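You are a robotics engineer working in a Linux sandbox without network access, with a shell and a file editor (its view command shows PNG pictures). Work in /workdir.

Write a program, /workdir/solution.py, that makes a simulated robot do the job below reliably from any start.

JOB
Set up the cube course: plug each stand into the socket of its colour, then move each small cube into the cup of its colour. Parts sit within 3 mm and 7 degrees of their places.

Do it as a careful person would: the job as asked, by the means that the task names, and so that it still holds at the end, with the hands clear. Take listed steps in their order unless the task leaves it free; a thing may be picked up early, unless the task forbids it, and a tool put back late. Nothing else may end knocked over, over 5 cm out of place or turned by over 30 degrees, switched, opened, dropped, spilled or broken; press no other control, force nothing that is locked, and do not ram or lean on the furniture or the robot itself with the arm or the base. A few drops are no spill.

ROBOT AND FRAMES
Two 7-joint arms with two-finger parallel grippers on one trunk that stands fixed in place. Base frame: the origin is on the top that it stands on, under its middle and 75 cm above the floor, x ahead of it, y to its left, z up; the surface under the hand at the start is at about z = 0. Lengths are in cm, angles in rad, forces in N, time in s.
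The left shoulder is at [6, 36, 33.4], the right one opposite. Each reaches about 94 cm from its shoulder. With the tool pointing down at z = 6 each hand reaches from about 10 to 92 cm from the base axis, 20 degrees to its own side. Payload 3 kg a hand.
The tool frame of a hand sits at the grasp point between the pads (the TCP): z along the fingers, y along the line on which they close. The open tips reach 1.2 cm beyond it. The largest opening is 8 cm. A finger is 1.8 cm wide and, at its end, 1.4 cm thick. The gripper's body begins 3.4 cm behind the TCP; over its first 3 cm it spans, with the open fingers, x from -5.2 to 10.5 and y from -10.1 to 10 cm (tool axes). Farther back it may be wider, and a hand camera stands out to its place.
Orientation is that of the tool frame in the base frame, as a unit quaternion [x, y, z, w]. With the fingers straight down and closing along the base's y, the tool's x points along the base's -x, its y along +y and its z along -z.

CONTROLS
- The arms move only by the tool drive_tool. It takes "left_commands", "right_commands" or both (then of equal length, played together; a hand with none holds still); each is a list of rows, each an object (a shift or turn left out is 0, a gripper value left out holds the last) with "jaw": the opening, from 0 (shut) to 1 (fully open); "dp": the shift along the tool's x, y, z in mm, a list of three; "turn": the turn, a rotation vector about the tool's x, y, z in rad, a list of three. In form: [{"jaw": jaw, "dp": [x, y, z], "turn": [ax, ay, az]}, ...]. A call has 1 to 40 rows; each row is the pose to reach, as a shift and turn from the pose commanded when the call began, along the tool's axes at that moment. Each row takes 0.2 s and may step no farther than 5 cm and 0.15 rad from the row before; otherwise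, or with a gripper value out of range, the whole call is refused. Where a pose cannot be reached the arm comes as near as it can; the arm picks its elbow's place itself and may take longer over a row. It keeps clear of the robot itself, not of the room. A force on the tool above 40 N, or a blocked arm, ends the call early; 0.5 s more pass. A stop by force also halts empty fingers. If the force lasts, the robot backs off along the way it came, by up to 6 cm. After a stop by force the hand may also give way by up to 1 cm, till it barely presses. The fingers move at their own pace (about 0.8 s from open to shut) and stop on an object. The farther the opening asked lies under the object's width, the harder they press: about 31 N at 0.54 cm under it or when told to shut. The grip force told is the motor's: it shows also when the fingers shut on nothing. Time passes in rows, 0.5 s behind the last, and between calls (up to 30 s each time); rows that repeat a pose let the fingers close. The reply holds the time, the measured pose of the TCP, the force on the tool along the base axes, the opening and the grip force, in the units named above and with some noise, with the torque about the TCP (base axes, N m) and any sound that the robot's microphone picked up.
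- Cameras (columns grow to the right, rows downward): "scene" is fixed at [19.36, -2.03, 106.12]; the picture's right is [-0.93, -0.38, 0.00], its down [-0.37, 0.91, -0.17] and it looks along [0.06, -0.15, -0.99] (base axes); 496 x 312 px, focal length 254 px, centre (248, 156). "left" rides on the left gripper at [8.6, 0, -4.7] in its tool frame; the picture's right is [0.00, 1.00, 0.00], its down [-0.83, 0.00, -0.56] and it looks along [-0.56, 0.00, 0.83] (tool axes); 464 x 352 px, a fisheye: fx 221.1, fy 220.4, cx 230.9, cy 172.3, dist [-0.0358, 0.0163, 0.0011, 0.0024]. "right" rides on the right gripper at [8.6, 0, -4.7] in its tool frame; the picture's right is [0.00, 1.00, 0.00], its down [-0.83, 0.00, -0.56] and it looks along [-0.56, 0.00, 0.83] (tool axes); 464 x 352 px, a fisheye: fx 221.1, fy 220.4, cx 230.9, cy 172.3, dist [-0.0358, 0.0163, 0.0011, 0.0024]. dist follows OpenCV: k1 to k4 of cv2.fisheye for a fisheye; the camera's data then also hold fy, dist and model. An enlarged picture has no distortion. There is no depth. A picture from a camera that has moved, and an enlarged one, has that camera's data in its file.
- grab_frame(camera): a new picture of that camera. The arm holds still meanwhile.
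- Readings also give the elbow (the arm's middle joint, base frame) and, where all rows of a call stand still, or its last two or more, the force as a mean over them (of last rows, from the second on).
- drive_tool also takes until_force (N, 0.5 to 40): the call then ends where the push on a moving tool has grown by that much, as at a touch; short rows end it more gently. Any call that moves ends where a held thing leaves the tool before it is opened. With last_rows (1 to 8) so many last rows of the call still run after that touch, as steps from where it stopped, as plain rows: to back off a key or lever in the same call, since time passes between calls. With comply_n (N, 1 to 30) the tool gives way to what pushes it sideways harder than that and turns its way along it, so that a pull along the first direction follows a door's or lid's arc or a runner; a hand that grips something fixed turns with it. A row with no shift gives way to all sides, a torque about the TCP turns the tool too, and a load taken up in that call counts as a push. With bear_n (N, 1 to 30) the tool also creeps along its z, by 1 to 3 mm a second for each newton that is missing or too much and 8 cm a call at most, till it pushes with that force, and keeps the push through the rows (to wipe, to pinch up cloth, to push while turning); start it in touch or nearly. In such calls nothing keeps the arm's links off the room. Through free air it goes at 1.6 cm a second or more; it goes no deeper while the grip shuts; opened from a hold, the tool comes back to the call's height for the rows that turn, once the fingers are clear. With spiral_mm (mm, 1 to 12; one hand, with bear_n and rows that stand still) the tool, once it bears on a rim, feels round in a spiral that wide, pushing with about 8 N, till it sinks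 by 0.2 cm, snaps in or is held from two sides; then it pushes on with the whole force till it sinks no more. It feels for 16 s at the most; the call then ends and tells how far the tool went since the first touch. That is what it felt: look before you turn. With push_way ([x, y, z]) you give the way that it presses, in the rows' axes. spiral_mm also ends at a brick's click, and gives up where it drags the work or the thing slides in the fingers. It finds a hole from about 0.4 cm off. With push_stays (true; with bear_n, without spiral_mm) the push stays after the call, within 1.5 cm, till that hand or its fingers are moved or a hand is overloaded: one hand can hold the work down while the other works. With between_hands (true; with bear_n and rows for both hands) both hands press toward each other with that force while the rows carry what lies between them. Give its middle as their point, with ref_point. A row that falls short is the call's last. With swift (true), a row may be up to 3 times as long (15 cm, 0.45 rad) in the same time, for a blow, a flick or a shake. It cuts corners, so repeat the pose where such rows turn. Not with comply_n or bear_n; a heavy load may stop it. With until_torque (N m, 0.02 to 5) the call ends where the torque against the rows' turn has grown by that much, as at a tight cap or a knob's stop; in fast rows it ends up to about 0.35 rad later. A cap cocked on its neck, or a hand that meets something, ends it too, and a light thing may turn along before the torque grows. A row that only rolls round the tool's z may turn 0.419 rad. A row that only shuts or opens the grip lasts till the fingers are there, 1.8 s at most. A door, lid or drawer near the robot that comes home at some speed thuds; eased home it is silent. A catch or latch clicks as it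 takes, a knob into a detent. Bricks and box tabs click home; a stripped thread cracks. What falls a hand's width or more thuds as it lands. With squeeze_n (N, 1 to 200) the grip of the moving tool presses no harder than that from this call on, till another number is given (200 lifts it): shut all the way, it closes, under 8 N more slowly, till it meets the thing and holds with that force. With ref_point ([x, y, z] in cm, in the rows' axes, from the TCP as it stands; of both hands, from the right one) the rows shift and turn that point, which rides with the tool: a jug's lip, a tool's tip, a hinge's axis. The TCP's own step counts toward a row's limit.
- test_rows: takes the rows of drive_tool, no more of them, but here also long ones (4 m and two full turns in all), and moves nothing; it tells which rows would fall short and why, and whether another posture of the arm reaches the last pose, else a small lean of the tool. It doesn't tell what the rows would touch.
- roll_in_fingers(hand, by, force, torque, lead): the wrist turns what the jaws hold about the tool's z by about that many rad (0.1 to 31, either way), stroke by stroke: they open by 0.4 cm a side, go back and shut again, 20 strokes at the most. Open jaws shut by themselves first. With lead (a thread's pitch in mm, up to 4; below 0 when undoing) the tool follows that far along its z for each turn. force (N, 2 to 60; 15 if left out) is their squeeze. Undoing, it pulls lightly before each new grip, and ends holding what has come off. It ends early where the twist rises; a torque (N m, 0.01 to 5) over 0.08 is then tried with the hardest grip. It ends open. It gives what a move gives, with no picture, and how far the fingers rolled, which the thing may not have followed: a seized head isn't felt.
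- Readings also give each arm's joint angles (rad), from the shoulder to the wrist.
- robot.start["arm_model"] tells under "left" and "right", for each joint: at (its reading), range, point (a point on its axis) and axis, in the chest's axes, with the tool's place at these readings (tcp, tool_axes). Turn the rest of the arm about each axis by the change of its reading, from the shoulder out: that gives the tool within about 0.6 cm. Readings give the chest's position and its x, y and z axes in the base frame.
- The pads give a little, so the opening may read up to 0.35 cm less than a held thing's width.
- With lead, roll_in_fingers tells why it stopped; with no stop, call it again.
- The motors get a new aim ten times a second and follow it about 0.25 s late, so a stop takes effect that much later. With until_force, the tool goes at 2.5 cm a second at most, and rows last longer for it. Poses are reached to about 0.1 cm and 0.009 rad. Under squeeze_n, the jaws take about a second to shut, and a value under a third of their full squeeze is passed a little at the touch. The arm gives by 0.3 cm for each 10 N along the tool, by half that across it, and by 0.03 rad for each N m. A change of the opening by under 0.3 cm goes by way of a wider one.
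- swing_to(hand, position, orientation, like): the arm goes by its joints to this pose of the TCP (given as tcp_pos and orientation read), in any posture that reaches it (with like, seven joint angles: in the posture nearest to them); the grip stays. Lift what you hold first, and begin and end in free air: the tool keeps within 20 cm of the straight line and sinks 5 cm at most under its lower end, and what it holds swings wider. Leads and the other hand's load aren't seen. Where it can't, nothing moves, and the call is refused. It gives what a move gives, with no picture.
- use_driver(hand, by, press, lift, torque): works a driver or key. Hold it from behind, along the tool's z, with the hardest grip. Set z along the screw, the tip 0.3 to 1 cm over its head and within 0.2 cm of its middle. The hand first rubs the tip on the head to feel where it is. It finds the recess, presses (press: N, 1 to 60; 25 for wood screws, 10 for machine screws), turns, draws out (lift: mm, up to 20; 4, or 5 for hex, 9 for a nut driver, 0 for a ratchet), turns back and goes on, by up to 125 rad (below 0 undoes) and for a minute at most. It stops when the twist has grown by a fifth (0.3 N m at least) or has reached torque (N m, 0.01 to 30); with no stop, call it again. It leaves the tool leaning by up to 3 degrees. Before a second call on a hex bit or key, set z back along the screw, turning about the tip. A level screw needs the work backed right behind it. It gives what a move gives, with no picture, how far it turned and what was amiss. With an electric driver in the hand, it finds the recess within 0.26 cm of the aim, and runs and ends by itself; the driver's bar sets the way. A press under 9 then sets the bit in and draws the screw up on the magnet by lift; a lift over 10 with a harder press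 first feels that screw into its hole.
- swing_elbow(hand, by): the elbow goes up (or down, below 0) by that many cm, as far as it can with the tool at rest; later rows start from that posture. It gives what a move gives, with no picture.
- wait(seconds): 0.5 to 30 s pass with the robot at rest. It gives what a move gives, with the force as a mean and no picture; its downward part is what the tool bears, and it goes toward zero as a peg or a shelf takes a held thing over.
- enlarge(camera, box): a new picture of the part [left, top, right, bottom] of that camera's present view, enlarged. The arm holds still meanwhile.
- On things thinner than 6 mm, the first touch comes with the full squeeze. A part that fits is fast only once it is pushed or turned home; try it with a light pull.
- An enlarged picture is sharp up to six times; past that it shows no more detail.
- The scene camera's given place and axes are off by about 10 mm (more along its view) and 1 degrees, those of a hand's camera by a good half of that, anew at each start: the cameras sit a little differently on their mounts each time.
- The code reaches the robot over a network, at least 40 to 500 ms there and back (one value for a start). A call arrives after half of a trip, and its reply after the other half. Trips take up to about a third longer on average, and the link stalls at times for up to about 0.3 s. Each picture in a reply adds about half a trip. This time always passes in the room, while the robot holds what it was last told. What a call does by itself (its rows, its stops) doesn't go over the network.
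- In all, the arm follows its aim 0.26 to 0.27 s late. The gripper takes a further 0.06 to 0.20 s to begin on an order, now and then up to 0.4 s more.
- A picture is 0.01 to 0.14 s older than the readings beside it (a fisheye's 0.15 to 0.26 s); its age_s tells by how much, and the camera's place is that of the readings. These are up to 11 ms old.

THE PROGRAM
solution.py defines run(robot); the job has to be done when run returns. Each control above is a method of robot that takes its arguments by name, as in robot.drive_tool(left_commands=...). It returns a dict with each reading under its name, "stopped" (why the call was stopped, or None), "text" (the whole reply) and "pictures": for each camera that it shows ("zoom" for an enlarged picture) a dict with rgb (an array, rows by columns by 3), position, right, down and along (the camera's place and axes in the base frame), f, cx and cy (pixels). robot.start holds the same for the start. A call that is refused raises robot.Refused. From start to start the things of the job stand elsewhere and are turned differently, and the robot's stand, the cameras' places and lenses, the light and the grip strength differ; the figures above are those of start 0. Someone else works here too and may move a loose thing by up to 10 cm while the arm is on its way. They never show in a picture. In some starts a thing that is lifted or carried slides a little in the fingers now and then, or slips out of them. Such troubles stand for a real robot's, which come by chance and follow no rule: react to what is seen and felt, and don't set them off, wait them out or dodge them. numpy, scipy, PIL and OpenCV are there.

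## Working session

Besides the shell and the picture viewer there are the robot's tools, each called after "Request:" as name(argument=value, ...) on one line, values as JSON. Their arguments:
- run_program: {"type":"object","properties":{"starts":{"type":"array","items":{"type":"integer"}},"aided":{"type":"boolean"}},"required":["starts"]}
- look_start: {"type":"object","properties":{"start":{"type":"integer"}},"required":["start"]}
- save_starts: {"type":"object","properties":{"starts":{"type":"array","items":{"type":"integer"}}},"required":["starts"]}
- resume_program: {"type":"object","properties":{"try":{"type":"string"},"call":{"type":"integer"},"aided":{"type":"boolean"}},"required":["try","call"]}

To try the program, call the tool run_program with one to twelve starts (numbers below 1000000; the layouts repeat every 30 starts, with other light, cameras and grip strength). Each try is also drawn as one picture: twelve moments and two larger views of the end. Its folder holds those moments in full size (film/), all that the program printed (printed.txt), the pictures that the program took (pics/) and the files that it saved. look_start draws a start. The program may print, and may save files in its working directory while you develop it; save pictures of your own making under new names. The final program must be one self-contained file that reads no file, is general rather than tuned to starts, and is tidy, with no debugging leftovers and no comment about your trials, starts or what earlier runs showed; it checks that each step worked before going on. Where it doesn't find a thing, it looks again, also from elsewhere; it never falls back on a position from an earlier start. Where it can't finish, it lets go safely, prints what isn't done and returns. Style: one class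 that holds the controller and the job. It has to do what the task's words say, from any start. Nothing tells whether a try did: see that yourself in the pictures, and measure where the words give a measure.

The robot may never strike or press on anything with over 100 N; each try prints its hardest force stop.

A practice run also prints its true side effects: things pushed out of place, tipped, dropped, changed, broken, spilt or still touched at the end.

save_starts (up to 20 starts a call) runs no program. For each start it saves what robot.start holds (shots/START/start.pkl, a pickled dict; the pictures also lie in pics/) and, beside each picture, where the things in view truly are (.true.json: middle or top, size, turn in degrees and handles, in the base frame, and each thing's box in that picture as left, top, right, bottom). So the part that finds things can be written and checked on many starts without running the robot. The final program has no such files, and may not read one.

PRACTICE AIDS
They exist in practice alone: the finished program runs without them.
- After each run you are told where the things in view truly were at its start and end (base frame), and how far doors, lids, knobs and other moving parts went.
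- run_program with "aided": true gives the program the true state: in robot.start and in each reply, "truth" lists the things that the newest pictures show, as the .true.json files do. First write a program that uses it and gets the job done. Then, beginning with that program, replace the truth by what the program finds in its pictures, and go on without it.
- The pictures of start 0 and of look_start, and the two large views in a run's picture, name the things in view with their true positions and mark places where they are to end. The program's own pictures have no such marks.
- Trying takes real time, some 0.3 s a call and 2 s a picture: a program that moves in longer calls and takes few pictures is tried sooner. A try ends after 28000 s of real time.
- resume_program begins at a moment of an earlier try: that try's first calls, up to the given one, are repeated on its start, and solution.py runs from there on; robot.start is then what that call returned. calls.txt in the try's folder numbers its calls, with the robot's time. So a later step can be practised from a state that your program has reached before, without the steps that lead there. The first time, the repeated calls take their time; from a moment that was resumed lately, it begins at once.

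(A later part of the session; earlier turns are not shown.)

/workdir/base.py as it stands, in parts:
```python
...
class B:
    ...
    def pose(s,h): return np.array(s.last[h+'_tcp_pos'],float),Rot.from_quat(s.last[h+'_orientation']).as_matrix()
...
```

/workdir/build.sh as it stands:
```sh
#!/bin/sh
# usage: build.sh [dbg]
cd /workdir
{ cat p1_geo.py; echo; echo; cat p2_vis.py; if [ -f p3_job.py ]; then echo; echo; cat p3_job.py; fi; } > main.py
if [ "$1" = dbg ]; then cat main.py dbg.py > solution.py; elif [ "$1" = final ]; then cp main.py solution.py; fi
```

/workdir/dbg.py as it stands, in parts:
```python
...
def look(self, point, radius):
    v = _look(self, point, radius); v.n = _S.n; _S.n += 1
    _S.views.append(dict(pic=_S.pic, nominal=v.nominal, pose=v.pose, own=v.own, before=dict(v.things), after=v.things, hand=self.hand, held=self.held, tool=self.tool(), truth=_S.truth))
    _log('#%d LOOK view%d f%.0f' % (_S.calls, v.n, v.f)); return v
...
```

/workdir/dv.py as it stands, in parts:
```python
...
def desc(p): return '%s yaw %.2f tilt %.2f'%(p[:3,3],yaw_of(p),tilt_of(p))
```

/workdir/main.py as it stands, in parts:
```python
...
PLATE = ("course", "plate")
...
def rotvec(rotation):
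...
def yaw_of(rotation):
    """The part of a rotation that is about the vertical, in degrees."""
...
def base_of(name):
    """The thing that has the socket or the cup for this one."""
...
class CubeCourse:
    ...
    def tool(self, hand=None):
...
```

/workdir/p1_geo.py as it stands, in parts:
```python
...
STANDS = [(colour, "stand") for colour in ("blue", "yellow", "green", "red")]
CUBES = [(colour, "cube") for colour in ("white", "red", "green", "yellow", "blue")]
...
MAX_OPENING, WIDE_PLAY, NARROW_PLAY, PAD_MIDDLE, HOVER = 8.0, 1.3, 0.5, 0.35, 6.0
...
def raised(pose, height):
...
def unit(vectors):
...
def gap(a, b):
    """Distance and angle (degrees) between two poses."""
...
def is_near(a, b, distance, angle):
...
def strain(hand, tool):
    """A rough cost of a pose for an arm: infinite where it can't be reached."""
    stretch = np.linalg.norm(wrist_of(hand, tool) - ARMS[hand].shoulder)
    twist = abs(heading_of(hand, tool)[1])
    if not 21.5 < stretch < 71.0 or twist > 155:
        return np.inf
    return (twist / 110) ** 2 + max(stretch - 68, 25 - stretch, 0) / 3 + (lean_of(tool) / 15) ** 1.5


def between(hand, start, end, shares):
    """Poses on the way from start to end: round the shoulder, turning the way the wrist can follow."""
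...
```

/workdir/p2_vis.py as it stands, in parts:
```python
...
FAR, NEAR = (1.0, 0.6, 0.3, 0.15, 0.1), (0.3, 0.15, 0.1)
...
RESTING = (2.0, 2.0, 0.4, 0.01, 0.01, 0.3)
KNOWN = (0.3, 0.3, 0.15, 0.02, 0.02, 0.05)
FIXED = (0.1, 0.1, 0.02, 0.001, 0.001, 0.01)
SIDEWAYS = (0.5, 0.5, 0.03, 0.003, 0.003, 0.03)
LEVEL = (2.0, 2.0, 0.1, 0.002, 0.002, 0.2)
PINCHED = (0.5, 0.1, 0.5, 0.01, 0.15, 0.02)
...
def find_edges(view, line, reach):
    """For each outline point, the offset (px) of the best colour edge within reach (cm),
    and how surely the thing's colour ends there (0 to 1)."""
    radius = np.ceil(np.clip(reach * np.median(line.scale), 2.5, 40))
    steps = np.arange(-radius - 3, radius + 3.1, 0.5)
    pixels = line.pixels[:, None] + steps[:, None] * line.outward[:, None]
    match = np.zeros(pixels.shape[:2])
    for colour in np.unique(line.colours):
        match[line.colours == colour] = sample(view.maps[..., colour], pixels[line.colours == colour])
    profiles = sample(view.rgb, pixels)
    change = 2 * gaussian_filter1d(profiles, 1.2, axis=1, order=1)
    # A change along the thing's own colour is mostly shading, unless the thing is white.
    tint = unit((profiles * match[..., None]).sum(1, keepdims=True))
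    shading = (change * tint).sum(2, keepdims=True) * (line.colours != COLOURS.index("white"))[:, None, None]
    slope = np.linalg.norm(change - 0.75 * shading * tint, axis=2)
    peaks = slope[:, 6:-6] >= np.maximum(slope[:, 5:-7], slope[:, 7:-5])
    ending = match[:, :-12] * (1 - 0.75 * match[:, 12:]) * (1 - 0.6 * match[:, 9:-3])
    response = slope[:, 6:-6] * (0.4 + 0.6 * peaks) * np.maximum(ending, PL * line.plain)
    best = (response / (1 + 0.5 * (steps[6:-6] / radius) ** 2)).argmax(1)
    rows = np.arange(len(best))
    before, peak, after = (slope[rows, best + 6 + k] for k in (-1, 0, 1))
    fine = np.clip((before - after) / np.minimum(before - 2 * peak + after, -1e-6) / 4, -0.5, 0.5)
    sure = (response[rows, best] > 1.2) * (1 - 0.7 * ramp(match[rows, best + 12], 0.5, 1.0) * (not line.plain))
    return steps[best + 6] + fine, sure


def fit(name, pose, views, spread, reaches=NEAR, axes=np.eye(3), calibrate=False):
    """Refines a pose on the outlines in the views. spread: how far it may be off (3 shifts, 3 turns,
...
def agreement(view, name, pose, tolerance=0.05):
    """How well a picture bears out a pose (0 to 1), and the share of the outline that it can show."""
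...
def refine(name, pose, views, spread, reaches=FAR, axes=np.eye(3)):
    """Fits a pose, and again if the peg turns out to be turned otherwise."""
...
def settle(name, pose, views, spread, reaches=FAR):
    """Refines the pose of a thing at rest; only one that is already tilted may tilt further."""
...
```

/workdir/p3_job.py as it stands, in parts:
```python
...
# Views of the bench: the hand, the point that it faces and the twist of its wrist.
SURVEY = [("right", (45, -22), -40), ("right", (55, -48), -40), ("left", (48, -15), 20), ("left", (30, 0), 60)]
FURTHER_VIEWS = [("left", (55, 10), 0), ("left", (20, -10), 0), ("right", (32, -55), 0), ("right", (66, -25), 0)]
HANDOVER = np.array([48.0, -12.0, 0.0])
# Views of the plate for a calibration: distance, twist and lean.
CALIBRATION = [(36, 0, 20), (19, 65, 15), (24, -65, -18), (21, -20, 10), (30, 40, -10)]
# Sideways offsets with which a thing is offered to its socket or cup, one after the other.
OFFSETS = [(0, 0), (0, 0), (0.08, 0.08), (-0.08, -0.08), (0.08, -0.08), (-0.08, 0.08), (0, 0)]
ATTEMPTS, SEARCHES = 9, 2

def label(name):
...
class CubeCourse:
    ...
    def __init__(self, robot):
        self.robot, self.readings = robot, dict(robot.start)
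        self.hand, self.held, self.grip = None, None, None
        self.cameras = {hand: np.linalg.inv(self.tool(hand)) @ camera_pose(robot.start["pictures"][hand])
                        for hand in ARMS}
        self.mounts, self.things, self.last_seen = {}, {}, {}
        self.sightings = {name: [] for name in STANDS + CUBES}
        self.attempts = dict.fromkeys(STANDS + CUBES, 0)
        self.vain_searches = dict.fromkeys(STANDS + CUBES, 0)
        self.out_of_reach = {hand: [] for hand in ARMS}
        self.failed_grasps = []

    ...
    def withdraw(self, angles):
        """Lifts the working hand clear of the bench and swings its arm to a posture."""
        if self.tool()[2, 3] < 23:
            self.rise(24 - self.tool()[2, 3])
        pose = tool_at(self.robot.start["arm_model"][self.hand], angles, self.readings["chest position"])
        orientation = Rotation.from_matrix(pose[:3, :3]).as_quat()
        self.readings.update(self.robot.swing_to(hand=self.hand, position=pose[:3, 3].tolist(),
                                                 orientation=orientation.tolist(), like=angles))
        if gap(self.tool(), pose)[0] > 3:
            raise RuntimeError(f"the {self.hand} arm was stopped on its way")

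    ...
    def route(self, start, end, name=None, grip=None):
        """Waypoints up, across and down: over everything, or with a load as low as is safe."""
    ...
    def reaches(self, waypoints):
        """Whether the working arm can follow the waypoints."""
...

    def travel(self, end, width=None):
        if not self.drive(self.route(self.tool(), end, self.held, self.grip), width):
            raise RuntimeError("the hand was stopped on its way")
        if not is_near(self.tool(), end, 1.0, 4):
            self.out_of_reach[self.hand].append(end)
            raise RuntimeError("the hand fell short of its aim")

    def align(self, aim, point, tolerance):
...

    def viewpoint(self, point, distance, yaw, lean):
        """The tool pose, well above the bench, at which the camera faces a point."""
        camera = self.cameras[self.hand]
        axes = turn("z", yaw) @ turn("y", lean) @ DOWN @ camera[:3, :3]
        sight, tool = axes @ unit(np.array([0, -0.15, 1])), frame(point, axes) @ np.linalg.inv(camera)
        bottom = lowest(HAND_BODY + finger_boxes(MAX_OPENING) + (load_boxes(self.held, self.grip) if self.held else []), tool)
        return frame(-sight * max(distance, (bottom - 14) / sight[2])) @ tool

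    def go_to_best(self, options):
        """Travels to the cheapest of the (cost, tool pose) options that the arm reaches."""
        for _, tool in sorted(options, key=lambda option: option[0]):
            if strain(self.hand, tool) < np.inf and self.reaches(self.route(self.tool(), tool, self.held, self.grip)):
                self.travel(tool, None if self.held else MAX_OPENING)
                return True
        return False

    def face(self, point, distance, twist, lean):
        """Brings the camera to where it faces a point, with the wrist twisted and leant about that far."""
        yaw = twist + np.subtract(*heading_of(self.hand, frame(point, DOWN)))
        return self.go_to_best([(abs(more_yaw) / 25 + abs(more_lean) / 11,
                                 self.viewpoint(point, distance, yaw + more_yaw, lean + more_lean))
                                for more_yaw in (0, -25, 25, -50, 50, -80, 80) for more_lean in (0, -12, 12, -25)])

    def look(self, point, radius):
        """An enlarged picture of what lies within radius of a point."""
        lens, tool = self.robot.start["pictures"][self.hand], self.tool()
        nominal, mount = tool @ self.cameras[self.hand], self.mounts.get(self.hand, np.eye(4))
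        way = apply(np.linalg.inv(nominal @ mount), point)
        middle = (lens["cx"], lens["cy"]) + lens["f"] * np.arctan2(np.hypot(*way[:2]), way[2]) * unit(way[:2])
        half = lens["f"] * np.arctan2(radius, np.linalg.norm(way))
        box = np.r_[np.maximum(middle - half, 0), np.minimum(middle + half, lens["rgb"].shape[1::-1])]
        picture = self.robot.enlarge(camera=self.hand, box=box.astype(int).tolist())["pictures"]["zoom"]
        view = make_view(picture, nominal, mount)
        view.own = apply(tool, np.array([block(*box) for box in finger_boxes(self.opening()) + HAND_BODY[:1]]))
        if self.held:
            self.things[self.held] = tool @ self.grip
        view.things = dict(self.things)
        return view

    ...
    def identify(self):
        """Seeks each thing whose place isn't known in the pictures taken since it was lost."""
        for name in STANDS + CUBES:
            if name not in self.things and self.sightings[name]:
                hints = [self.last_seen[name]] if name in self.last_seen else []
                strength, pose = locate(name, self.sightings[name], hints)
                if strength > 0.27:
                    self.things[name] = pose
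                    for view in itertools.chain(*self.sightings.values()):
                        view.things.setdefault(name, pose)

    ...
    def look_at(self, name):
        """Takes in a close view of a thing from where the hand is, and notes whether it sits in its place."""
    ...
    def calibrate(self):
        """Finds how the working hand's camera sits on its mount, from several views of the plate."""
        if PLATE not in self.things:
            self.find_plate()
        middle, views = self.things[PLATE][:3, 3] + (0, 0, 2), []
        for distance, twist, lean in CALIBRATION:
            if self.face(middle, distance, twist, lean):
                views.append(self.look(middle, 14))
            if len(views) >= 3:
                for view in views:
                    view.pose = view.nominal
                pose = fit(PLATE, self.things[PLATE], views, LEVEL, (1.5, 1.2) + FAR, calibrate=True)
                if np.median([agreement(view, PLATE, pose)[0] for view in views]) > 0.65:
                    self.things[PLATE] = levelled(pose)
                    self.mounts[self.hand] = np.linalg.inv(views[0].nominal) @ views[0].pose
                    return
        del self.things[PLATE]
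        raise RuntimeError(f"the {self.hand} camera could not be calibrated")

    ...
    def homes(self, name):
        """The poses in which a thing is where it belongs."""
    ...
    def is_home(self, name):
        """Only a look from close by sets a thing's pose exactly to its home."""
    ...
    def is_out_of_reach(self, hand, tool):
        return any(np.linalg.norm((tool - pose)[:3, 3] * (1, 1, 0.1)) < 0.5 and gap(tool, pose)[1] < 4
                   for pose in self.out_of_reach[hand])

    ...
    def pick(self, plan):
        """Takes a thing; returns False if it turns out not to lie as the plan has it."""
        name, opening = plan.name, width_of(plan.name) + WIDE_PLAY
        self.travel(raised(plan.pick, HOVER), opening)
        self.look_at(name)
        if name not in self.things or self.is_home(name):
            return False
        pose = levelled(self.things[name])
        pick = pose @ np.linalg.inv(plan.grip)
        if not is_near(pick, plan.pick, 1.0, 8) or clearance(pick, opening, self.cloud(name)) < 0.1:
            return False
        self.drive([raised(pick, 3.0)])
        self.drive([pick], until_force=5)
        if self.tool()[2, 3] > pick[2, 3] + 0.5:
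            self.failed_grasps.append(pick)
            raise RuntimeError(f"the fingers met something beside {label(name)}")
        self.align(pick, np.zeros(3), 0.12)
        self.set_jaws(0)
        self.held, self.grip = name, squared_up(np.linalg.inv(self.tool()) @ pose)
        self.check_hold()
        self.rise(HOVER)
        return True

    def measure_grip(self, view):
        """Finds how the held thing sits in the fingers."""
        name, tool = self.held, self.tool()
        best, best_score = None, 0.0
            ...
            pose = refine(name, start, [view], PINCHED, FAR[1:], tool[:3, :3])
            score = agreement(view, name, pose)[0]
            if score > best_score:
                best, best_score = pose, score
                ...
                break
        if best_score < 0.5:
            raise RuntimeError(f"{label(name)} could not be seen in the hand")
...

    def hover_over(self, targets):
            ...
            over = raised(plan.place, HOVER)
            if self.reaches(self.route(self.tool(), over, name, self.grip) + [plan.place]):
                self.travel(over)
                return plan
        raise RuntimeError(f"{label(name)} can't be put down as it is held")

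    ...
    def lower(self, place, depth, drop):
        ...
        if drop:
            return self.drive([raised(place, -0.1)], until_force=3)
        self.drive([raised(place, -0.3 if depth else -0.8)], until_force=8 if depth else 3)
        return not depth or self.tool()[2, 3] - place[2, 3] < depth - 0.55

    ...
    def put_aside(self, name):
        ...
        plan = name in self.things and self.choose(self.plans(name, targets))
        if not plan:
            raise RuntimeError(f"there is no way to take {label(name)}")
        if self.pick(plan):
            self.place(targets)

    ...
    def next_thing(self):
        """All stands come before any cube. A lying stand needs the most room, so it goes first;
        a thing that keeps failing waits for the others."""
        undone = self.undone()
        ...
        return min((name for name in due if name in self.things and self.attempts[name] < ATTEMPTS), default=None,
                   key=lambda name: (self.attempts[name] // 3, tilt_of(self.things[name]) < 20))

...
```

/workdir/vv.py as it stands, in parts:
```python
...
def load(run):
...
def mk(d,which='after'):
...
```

```bash
cd /workdir && sed -i 's/^PL = 0.5\n//; s/PL \* line.plain/0.4 * line.plain/' p2_vis.py && sed -i '/^PL = 0.5$/d' p2_vis.py && ./build.sh && cat > h2.py <<'E'
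from vv import *
import os
from multiprocessing import Pool
def one(run):
    V=load(run); out=[]
    cal=lambda h:[d for d in V if d['hand']==h and np.allclose(d['nominal'],d['pose']) and PLATE in d['before']]
    plate=V[-1]['after'][PLATE]
    true=np.array([24 if plate[0,3]<26.5 else 29, round((plate[1,3]+2.5)/5)*5-2.5])
    txt='%s plate err %s yaw %.2f z %.2f\n'%(run,plate[:2,3]-true,yaw_of(plate),plate[2,3])
    C=cal('right')[-3:]
    for mode in ('old',2,3):
        if mode=='old': m=[np.linalg.inv(d['nominal'])@d['pose'] for d in V if d['hand']=='right'][-1]
        else:
            vs=[mk(d,'before') for d in C[:mode]]
            fit(PLATE,plate,vs,(0.02,0.02,0.02,0.001,0.001,0.002),(1.5,1.2)+FAR,calibrate=True)
            m=np.linalg.inv(vs[0].nominal)@vs[0].pose
        ys=[];bs=[]
        for d in V:
            n=d['held']
            if d['hand']!='right' or not n or d['tool'][2,3]>25: continue
            v=mk(d,'before'); v.pose=v.nominal@m; tool=d['tool']
            p=refine(n,d['before'][n],[v],PINCHED,FAR[1:],tool[:3,:3]); ys.append((np.linalg.inv(tool)@p)[1,3])
            b=base_of(n)
            if b!=PLATE and b in d['before']:
                q=fit(b,d['before'][b],[v],KNOWN,FAR[1:]); bs.append((q-d['before'][b])[:3,3])
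        txt+='   %s %s %s y %s base %s\n'%(mode,m[:3,3].round(2),np.degrees(rotvec(m)).round(2),np.round(np.mean(ys),2) if ys else '',np.round(np.mean(np.abs(bs),0),2) if bs else '')
    return txt
if __name__=='__main__':
    runs=[os.path.basename(os.path.dirname(p)) for p in sorted(glob.glob('runs/015*/views.pkl'))]
    print(''.join(Pool(2).map(one,runs)))
E
OMP_NUM_THREADS=1 python h2.py
```

```text
015_start31 plate err [-0.024 -0.02 ] yaw 0.76 z 0.03
   old [ 0.59 -0.08  0.57] [-0.23 -0.34 -0.02] y -0.03 base [0.11 0.09 0.04]
   2 [ 0.59 -0.22  0.54] [-0.31 -0.24 -1.39] y 0.07 base [0.12 0.03 0.04]
   3 [ 0.52 -0.11  0.54] [-0.16 -0.12 -1.32] y 0.02 base [0.1  0.06 0.05]
015_start32 plate err [-0.027  0.007] yaw 0.09 z 0.01
   old [-0.07 -0.14  0.71] [-0.9   0.13 -0.11] y -0.27 base [0.23 0.19 0.02]
   2 [0.23 0.   0.72] [-0.61  0.17 -0.36] y 0.05 base [0.04 0.06 0.03]
   3 [ 0.22 -0.05  0.73] [-0.73  0.19 -0.35] y 0.04 base [0.06 0.06 0.02]
015_start35 plate err [-0.021  0.005] yaw 0.12 z 0.01
   old [-0.09  0.04  1.08] [-0.22  0.04  0.59] y -0.0 base [0.07 0.04 0.09]
   2 [-0.03  0.06  1.09] [-0.15  0.07  0.05] y 0.09 base [0.03 0.04 0.09]
   3 [-0.1   0.05  1.08] [-0.18  0.15  0.07] y 0.04 base [0.06 0.04 0.09]
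015_start36 plate err [ 0.014 -0.023] yaw 0.13 z 0.03
   old [-0.37  0.27 -0.13] [-0.06  0.21  0.09] y 0.05 base [0.06 0.04 0.06]
   2 [-0.35  0.25 -0.14] [-0.06  0.19  0.08] y 0.06 base [0.06 0.06 0.06]
   3 [-0.37  0.26 -0.15] [-0.05  0.21  0.09] y 0.05 base [0.07 0.05 0.05]
015_start38 plate err [ 0.029 -0.035] yaw 0.43 z 0.05
   old [-0.15 -0.07 -0.62] [ 0.1  -0.21 -0.04] y 0.03 base [0.04 0.12 0.07]
   2 [-0.14 -0.23 -0.69] [ 0.01 -0.25 -0.76] y 0.09 base [0.05 0.04 0.07]
   3 [-0.22 -0.13 -0.68] [ 0.14 -0.11 -0.71] y 0.03 base [0.01 0.05 0.06]
015_start39 plate err [-0.01   0.003] yaw 0.40 z 0.02
   old [ 0.58  0.4  -0.64] [0.26 0.11 0.03] y 0.01 base [0.03 0.06 0.06]
   2 [ 0.58  0.36 -0.64] [ 0.24  0.17 -0.48] y 0.05 base [0.04 0.07 0.07]
   3 [ 0.57  0.38 -0.66] [ 0.26  0.19 -0.49] y 0.04 base [0.04 0.07 0.06]
015_start40 plate err [-0.028  0.002] yaw 0.17 z 0.02
   old [-0.25 -0.27 -0.04] [-0.18 -0.68  0.14] y -0.29 base [0.29 0.18 0.08]
   2 [ 0.03 -0.07 -0.  ] [ 0.11 -0.56 -0.06] y 0.01 base [0.06 0.03 0.05]
   3 [ 0.03 -0.11 -0.01] [ 0.02 -0.6  -0.06] y 0.01 base [0.05 0.03 0.05]
015_start43 plate err [-0.043  0.009] yaw 0.34 z 0.00
   old [-0.91  0.33 -0.37] [-0.17 -0.61 -0.2 ] y 0.09 base 
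   2 [-0.95  0.41 -0.34] [-0.16 -0.55 -0.1 ] y 0.06 base 
   3 [-0.9   0.39 -0.35] [-0.19 -0.63 -0.12] y 0.1 base 
015_start48 plate err [0.004 0.014] yaw 0.29 z 0.02
   old [-0.14 -0.16  0.1 ] [0.45 0.29 0.11] y 0.06 base [0.02 0.02 0.05]
   2 [-0.18 -0.22  0.08] [ 0.4   0.31 -0.24] y 0.05 base [0.06 0.03 0.05]
   3 [-0.19 -0.16  0.09] [ 0.48  0.34 -0.23] y 0.04 base [0.05 0.01 0.05]
015_start50 plate err [-0.028  0.006] yaw 0.35 z 0.05
   old [-0.26 -0.06  0.25] [-0.08 -0.41  0.01] y -0.12 base [0.3  0.02 0.08]
   2 [-0.07 -0.09  0.22] [ 0.03 -0.48 -0.38] y 0.08 base [0.13 0.05 0.08]
   3 [-0.14 -0.12  0.23] [-0.08 -0.35 -0.35] y 0.03 base [0.16 0.04 0.1 ]
```

```bash
cd /workdir && python - <<'E'
s=open('p3_job.py').read()
def rep(a,b):
    global s
    assert s.count(a)==1,a
    s=s.replace(a,b)
rep('''SURVEY = [("right", (45, -22), -40), ("right", (55, -48), -40), ("left", (48, -15), 20), ("left", (30, 0), 60)]''',
    '''SURVEY = [("left", (48, -15), 20), ("left", (30, 0), 60), ("right", (45, -22), -40), ("right", (55, -48), -40)]''')
rep('''# Views of the plate for a calibration: distance, twist and lean.
CALIBRATION = [(36, 0, 20), (19, 65, 15), (24, -65, -18), (21, -20, 10), (30, 40, -10)]''',
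'''# Views of the plate for a calibration: distance, twist, lean and how far off the picture's middle it is.
CALIBRATION = [(34, 0, 20, 0.4), (19, 65, 15, 0), (30, 30, 10, -0.4), (24, -65, -18, 0), (21, -20, 10, 0)]''')
rep("ATTEMPTS, SEARCHES = 9, 2","ATTEMPTS, SEARCHES = 12, 2")
rep('''        self.vain_searches = dict''','''        self.waits = dict.fromkeys(STANDS + CUBES, 0)
        self.vain_searches = dict''')
rep('''        self.readings.update(self.robot.swing_to(hand=self.hand, position=pose[:3, 3].tolist(),
                                                 orientation=orientation.tolist(), like=angles))
''','''        for share in (0.3, 0.5, 1.0):
            try:
                self.readings.update(self.robot.swing_to(hand=self.hand, position=pose[:3, 3].tolist(),
                                                         orientation=orientation.tolist(), like=angles))
                break
            except self.robot.Refused:
                self.travel(between(self.hand, self.tool(), pose, [share])[0])
''')
rep('''    def travel(self, end, width=None):
        if not''','''    def travel(self, end, width=None):
        """Moves to a pose, over whatever is in the way; returns whether the arm reached it."""
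        if not''')
rep('''        if not is_near(self.tool(), end, 1.0, 4):
            self.out_of_reach[self.hand].append(end)
            raise RuntimeError("the hand fell short of its aim")
''','''        if is_near(self.tool(), end, 1.0, 4):
            return True
        self.out_of_reach[self.hand].append(end)
        return False
''')
rep('''    def viewpoint(self, point, distance, yaw, lean):''','''    def viewpoint(self, point, distance, yaw, lean, aside=0.0):''')
rep("unit(np.array([0, -0.15, 1]))","unit(np.array([aside, -0.15, 1]))")
rep('''                self.travel(tool, None if self.held else MAX_OPENING)
                return True
''','''                if self.travel(tool, None if self.held else MAX_OPENING):
                    return True
''')
rep("def face(self, point, distance, twist, lean):","def face(self, point, distance, twist, lean, aside=0.0):")
rep("yaw + more_yaw, lean + more_lean))","yaw + more_yaw, lean + more_lean, aside))")
rep("        view.things = dict(self.things)\n","        view.things, view.held = dict(self.things), self.held\n")
rep('''                hints = [self.last_seen[name]] if name in self.last_seen else []
''','''                hints = [self.last_seen[name]] if name in self.last_seen else []
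                hints += self.homes(name)[:1] if hints and base_of(name) in self.things else []
''')
rep('''        """Finds how the working hand's camera sits on its mount, from several views of the plate."""
''','''        """Finds how the working hand's camera sits on its mount, from several views of the plate.
        The first camera also measures the plate's pose, which the second then relies on."""
''')
rep('''        for distance, twist, lean in CALIBRATION:
            if self.face(middle, distance, twist, lean):
                views.append(self.look(middle, 14))
            if len(views) >= 3:
''','''        needed, spread = (3, MEASURED) if self.mounts else (4, LEVEL)
        for stance in CALIBRATION:
            if self.face(middle, *stance):
                views.append(self.look(middle, 14))
            if len(views) >= needed:
''')
rep("views, LEVEL, (1.5, 1.2)","views, spread, (1.5, 1.2)")
rep("(1, 1, 0.1)) < 0.5","(1, 1, 0.05)) < 0.5")
rep('''        self.travel(raised(plan.pick, HOVER), opening)
        self.look_at(name)
        if name not in self.things or self.is_home(name):
            return False
''','''        if not self.travel(raised(plan.pick, HOVER), opening):
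            return False
        self.look_at(name)
        if name not in self.things or self.is_home(name):
            self.failed_grasps.append(plan.pick)
            return False
''')
rep('''f"the fingers met something beside {label(name)}"''','''f"the fingers did not get down beside {label(name)}"''')
rep('''            score = agreement(view, name, pose)[0]
            if score > best_score:''','''            score = agreement(view, name, pose)[0] - np.dot(gap(pose, tool @ self.grip), (0.05, 0.004))
            if score > best_score:''')
rep("        if best_score < 0.5:","        if best_score < 0.45:")
rep('''            if self.reaches(self.route(self.tool(), over, name, self.grip) + [plan.place]):
                self.travel(over)
                return plan''','''            if self.reaches(self.route(self.tool(), over, name, self.grip) + [plan.place]) and self.travel(over):
                return plan''')
rep("until_force=8 if depth else 3)","until_force=12 if depth else 3)")
rep('''        if not plan:
            raise RuntimeError(f"there is no way to take''','''        if not plan:
            self.waits[name] += 1
            raise RuntimeError(f"there is no way to take''')
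rep("(self.attempts[name] // 3, tilt_of","(self.waits[name] + self.attempts[name] // 4, tilt_of")
rep("a thing that keeps failing waits","a thing that is hemmed in or keeps failing waits")
open('p3_job.py','w').write(s)
s=open('p2_vis.py').read()
rep("SIDEWAYS = ","MEASURED = (0.02, 0.02, 0.02, 0.001, 0.001, 0.001)\nSIDEWAYS = ")
open('p2_vis.py','w').write(s)
s=open('p1_geo.py').read()
rep("max(stretch - 68, 25 - stretch, 0) / 3 + (lean","max(stretch - 68, 0) / 3 + max(26 - stretch, 0) ** 2 / 5 + (lean")
open('p1_geo.py','w').write(s)
s=open('dbg.py').read()
rep("    _S.views.append","    _S.views.append")
open('dbg.py','w').write(s)
E
./build.sh dbg && cat > h3.py <<'E'
from vv import *
V=load('015_start38')
rc=('red','cube'); last=V[36]['before'][rc]
for i in (36,37,38,39):
    v=mk(V[i],'before'); v.things.pop(rc,None)
    print(i,'hint',agreement(v,rc,last))
    p=settle(rc,last,[v],RESTING); print(desc(p),agreement(v,rc,p))
    p=fit(rc,last,[v],SIDEWAYS,FAR[1:]); print(desc(p),agreement(v,rc,p))
for i,n in ((36,('blue','cube')),(43,('yellow','cube'))):
    v=mk(V[i],'before'); p=fit(n,v.things[n],[v],SIDEWAYS,FAR[1:]); print(i,n,agreement(v,n,p))
E
OMP_NUM_THREADS=1 python h3.py
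```

```text
36 hint (np.float64(0.757615920935296), np.float64(0.5))
[ 19.465 -14.74    8.864] yaw 89.65 tilt 0.01 (np.float64(0.9991446591616411), np.float64(0.5111111111111111))
[ 19.594 -14.877   9.015] yaw 89.82 tilt 0.01 (np.float64(0.953426892576035), np.float64(0.5))
37 hint (np.float64(0.9062444093687522), np.float64(0.45555555555555555))
[ 19.545 -14.888   8.932] yaw 90.07 tilt 0.05 (np.float64(0.9569858154697775), np.float64(0.43333333333333335))
[ 19.531 -14.945   9.044] yaw 90.04 tilt 0.00 (np.float64(0.9532191266616655), np.float64(0.43333333333333335))
38 hint (np.float64(0.8883837799495408), np.float64(0.6))
[ 19.996 -14.927   9.443] yaw 90.90 tilt 0.06 (np.float64(0.9312258211636961), np.float64(0.6444444444444445))
[ 19.636 -14.976   9.05 ] yaw 90.38 tilt 0.01 (np.float64(0.903273126439817), np.float64(0.6))
39 hint (np.float64(0.7676681741214404), np.float64(0.5111111111111111))
[ 19.69  -14.845   8.9  ] yaw 90.16 tilt 0.16 (np.float64(0.9081102184245875), np.float64(0.5444444444444444))
[ 19.624 -14.881   9.042] yaw 90.42 tilt 0.02 (np.float64(0.9126159678951641), np.float64(0.5333333333333333))
36 ('blue', 'cube') (np.float64(0.7668309746439473), np.float64(0.7555555555555555))
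43 ('yellow', 'cube') (np.float64(0.6576982081779036), np.float64(1.0))
```

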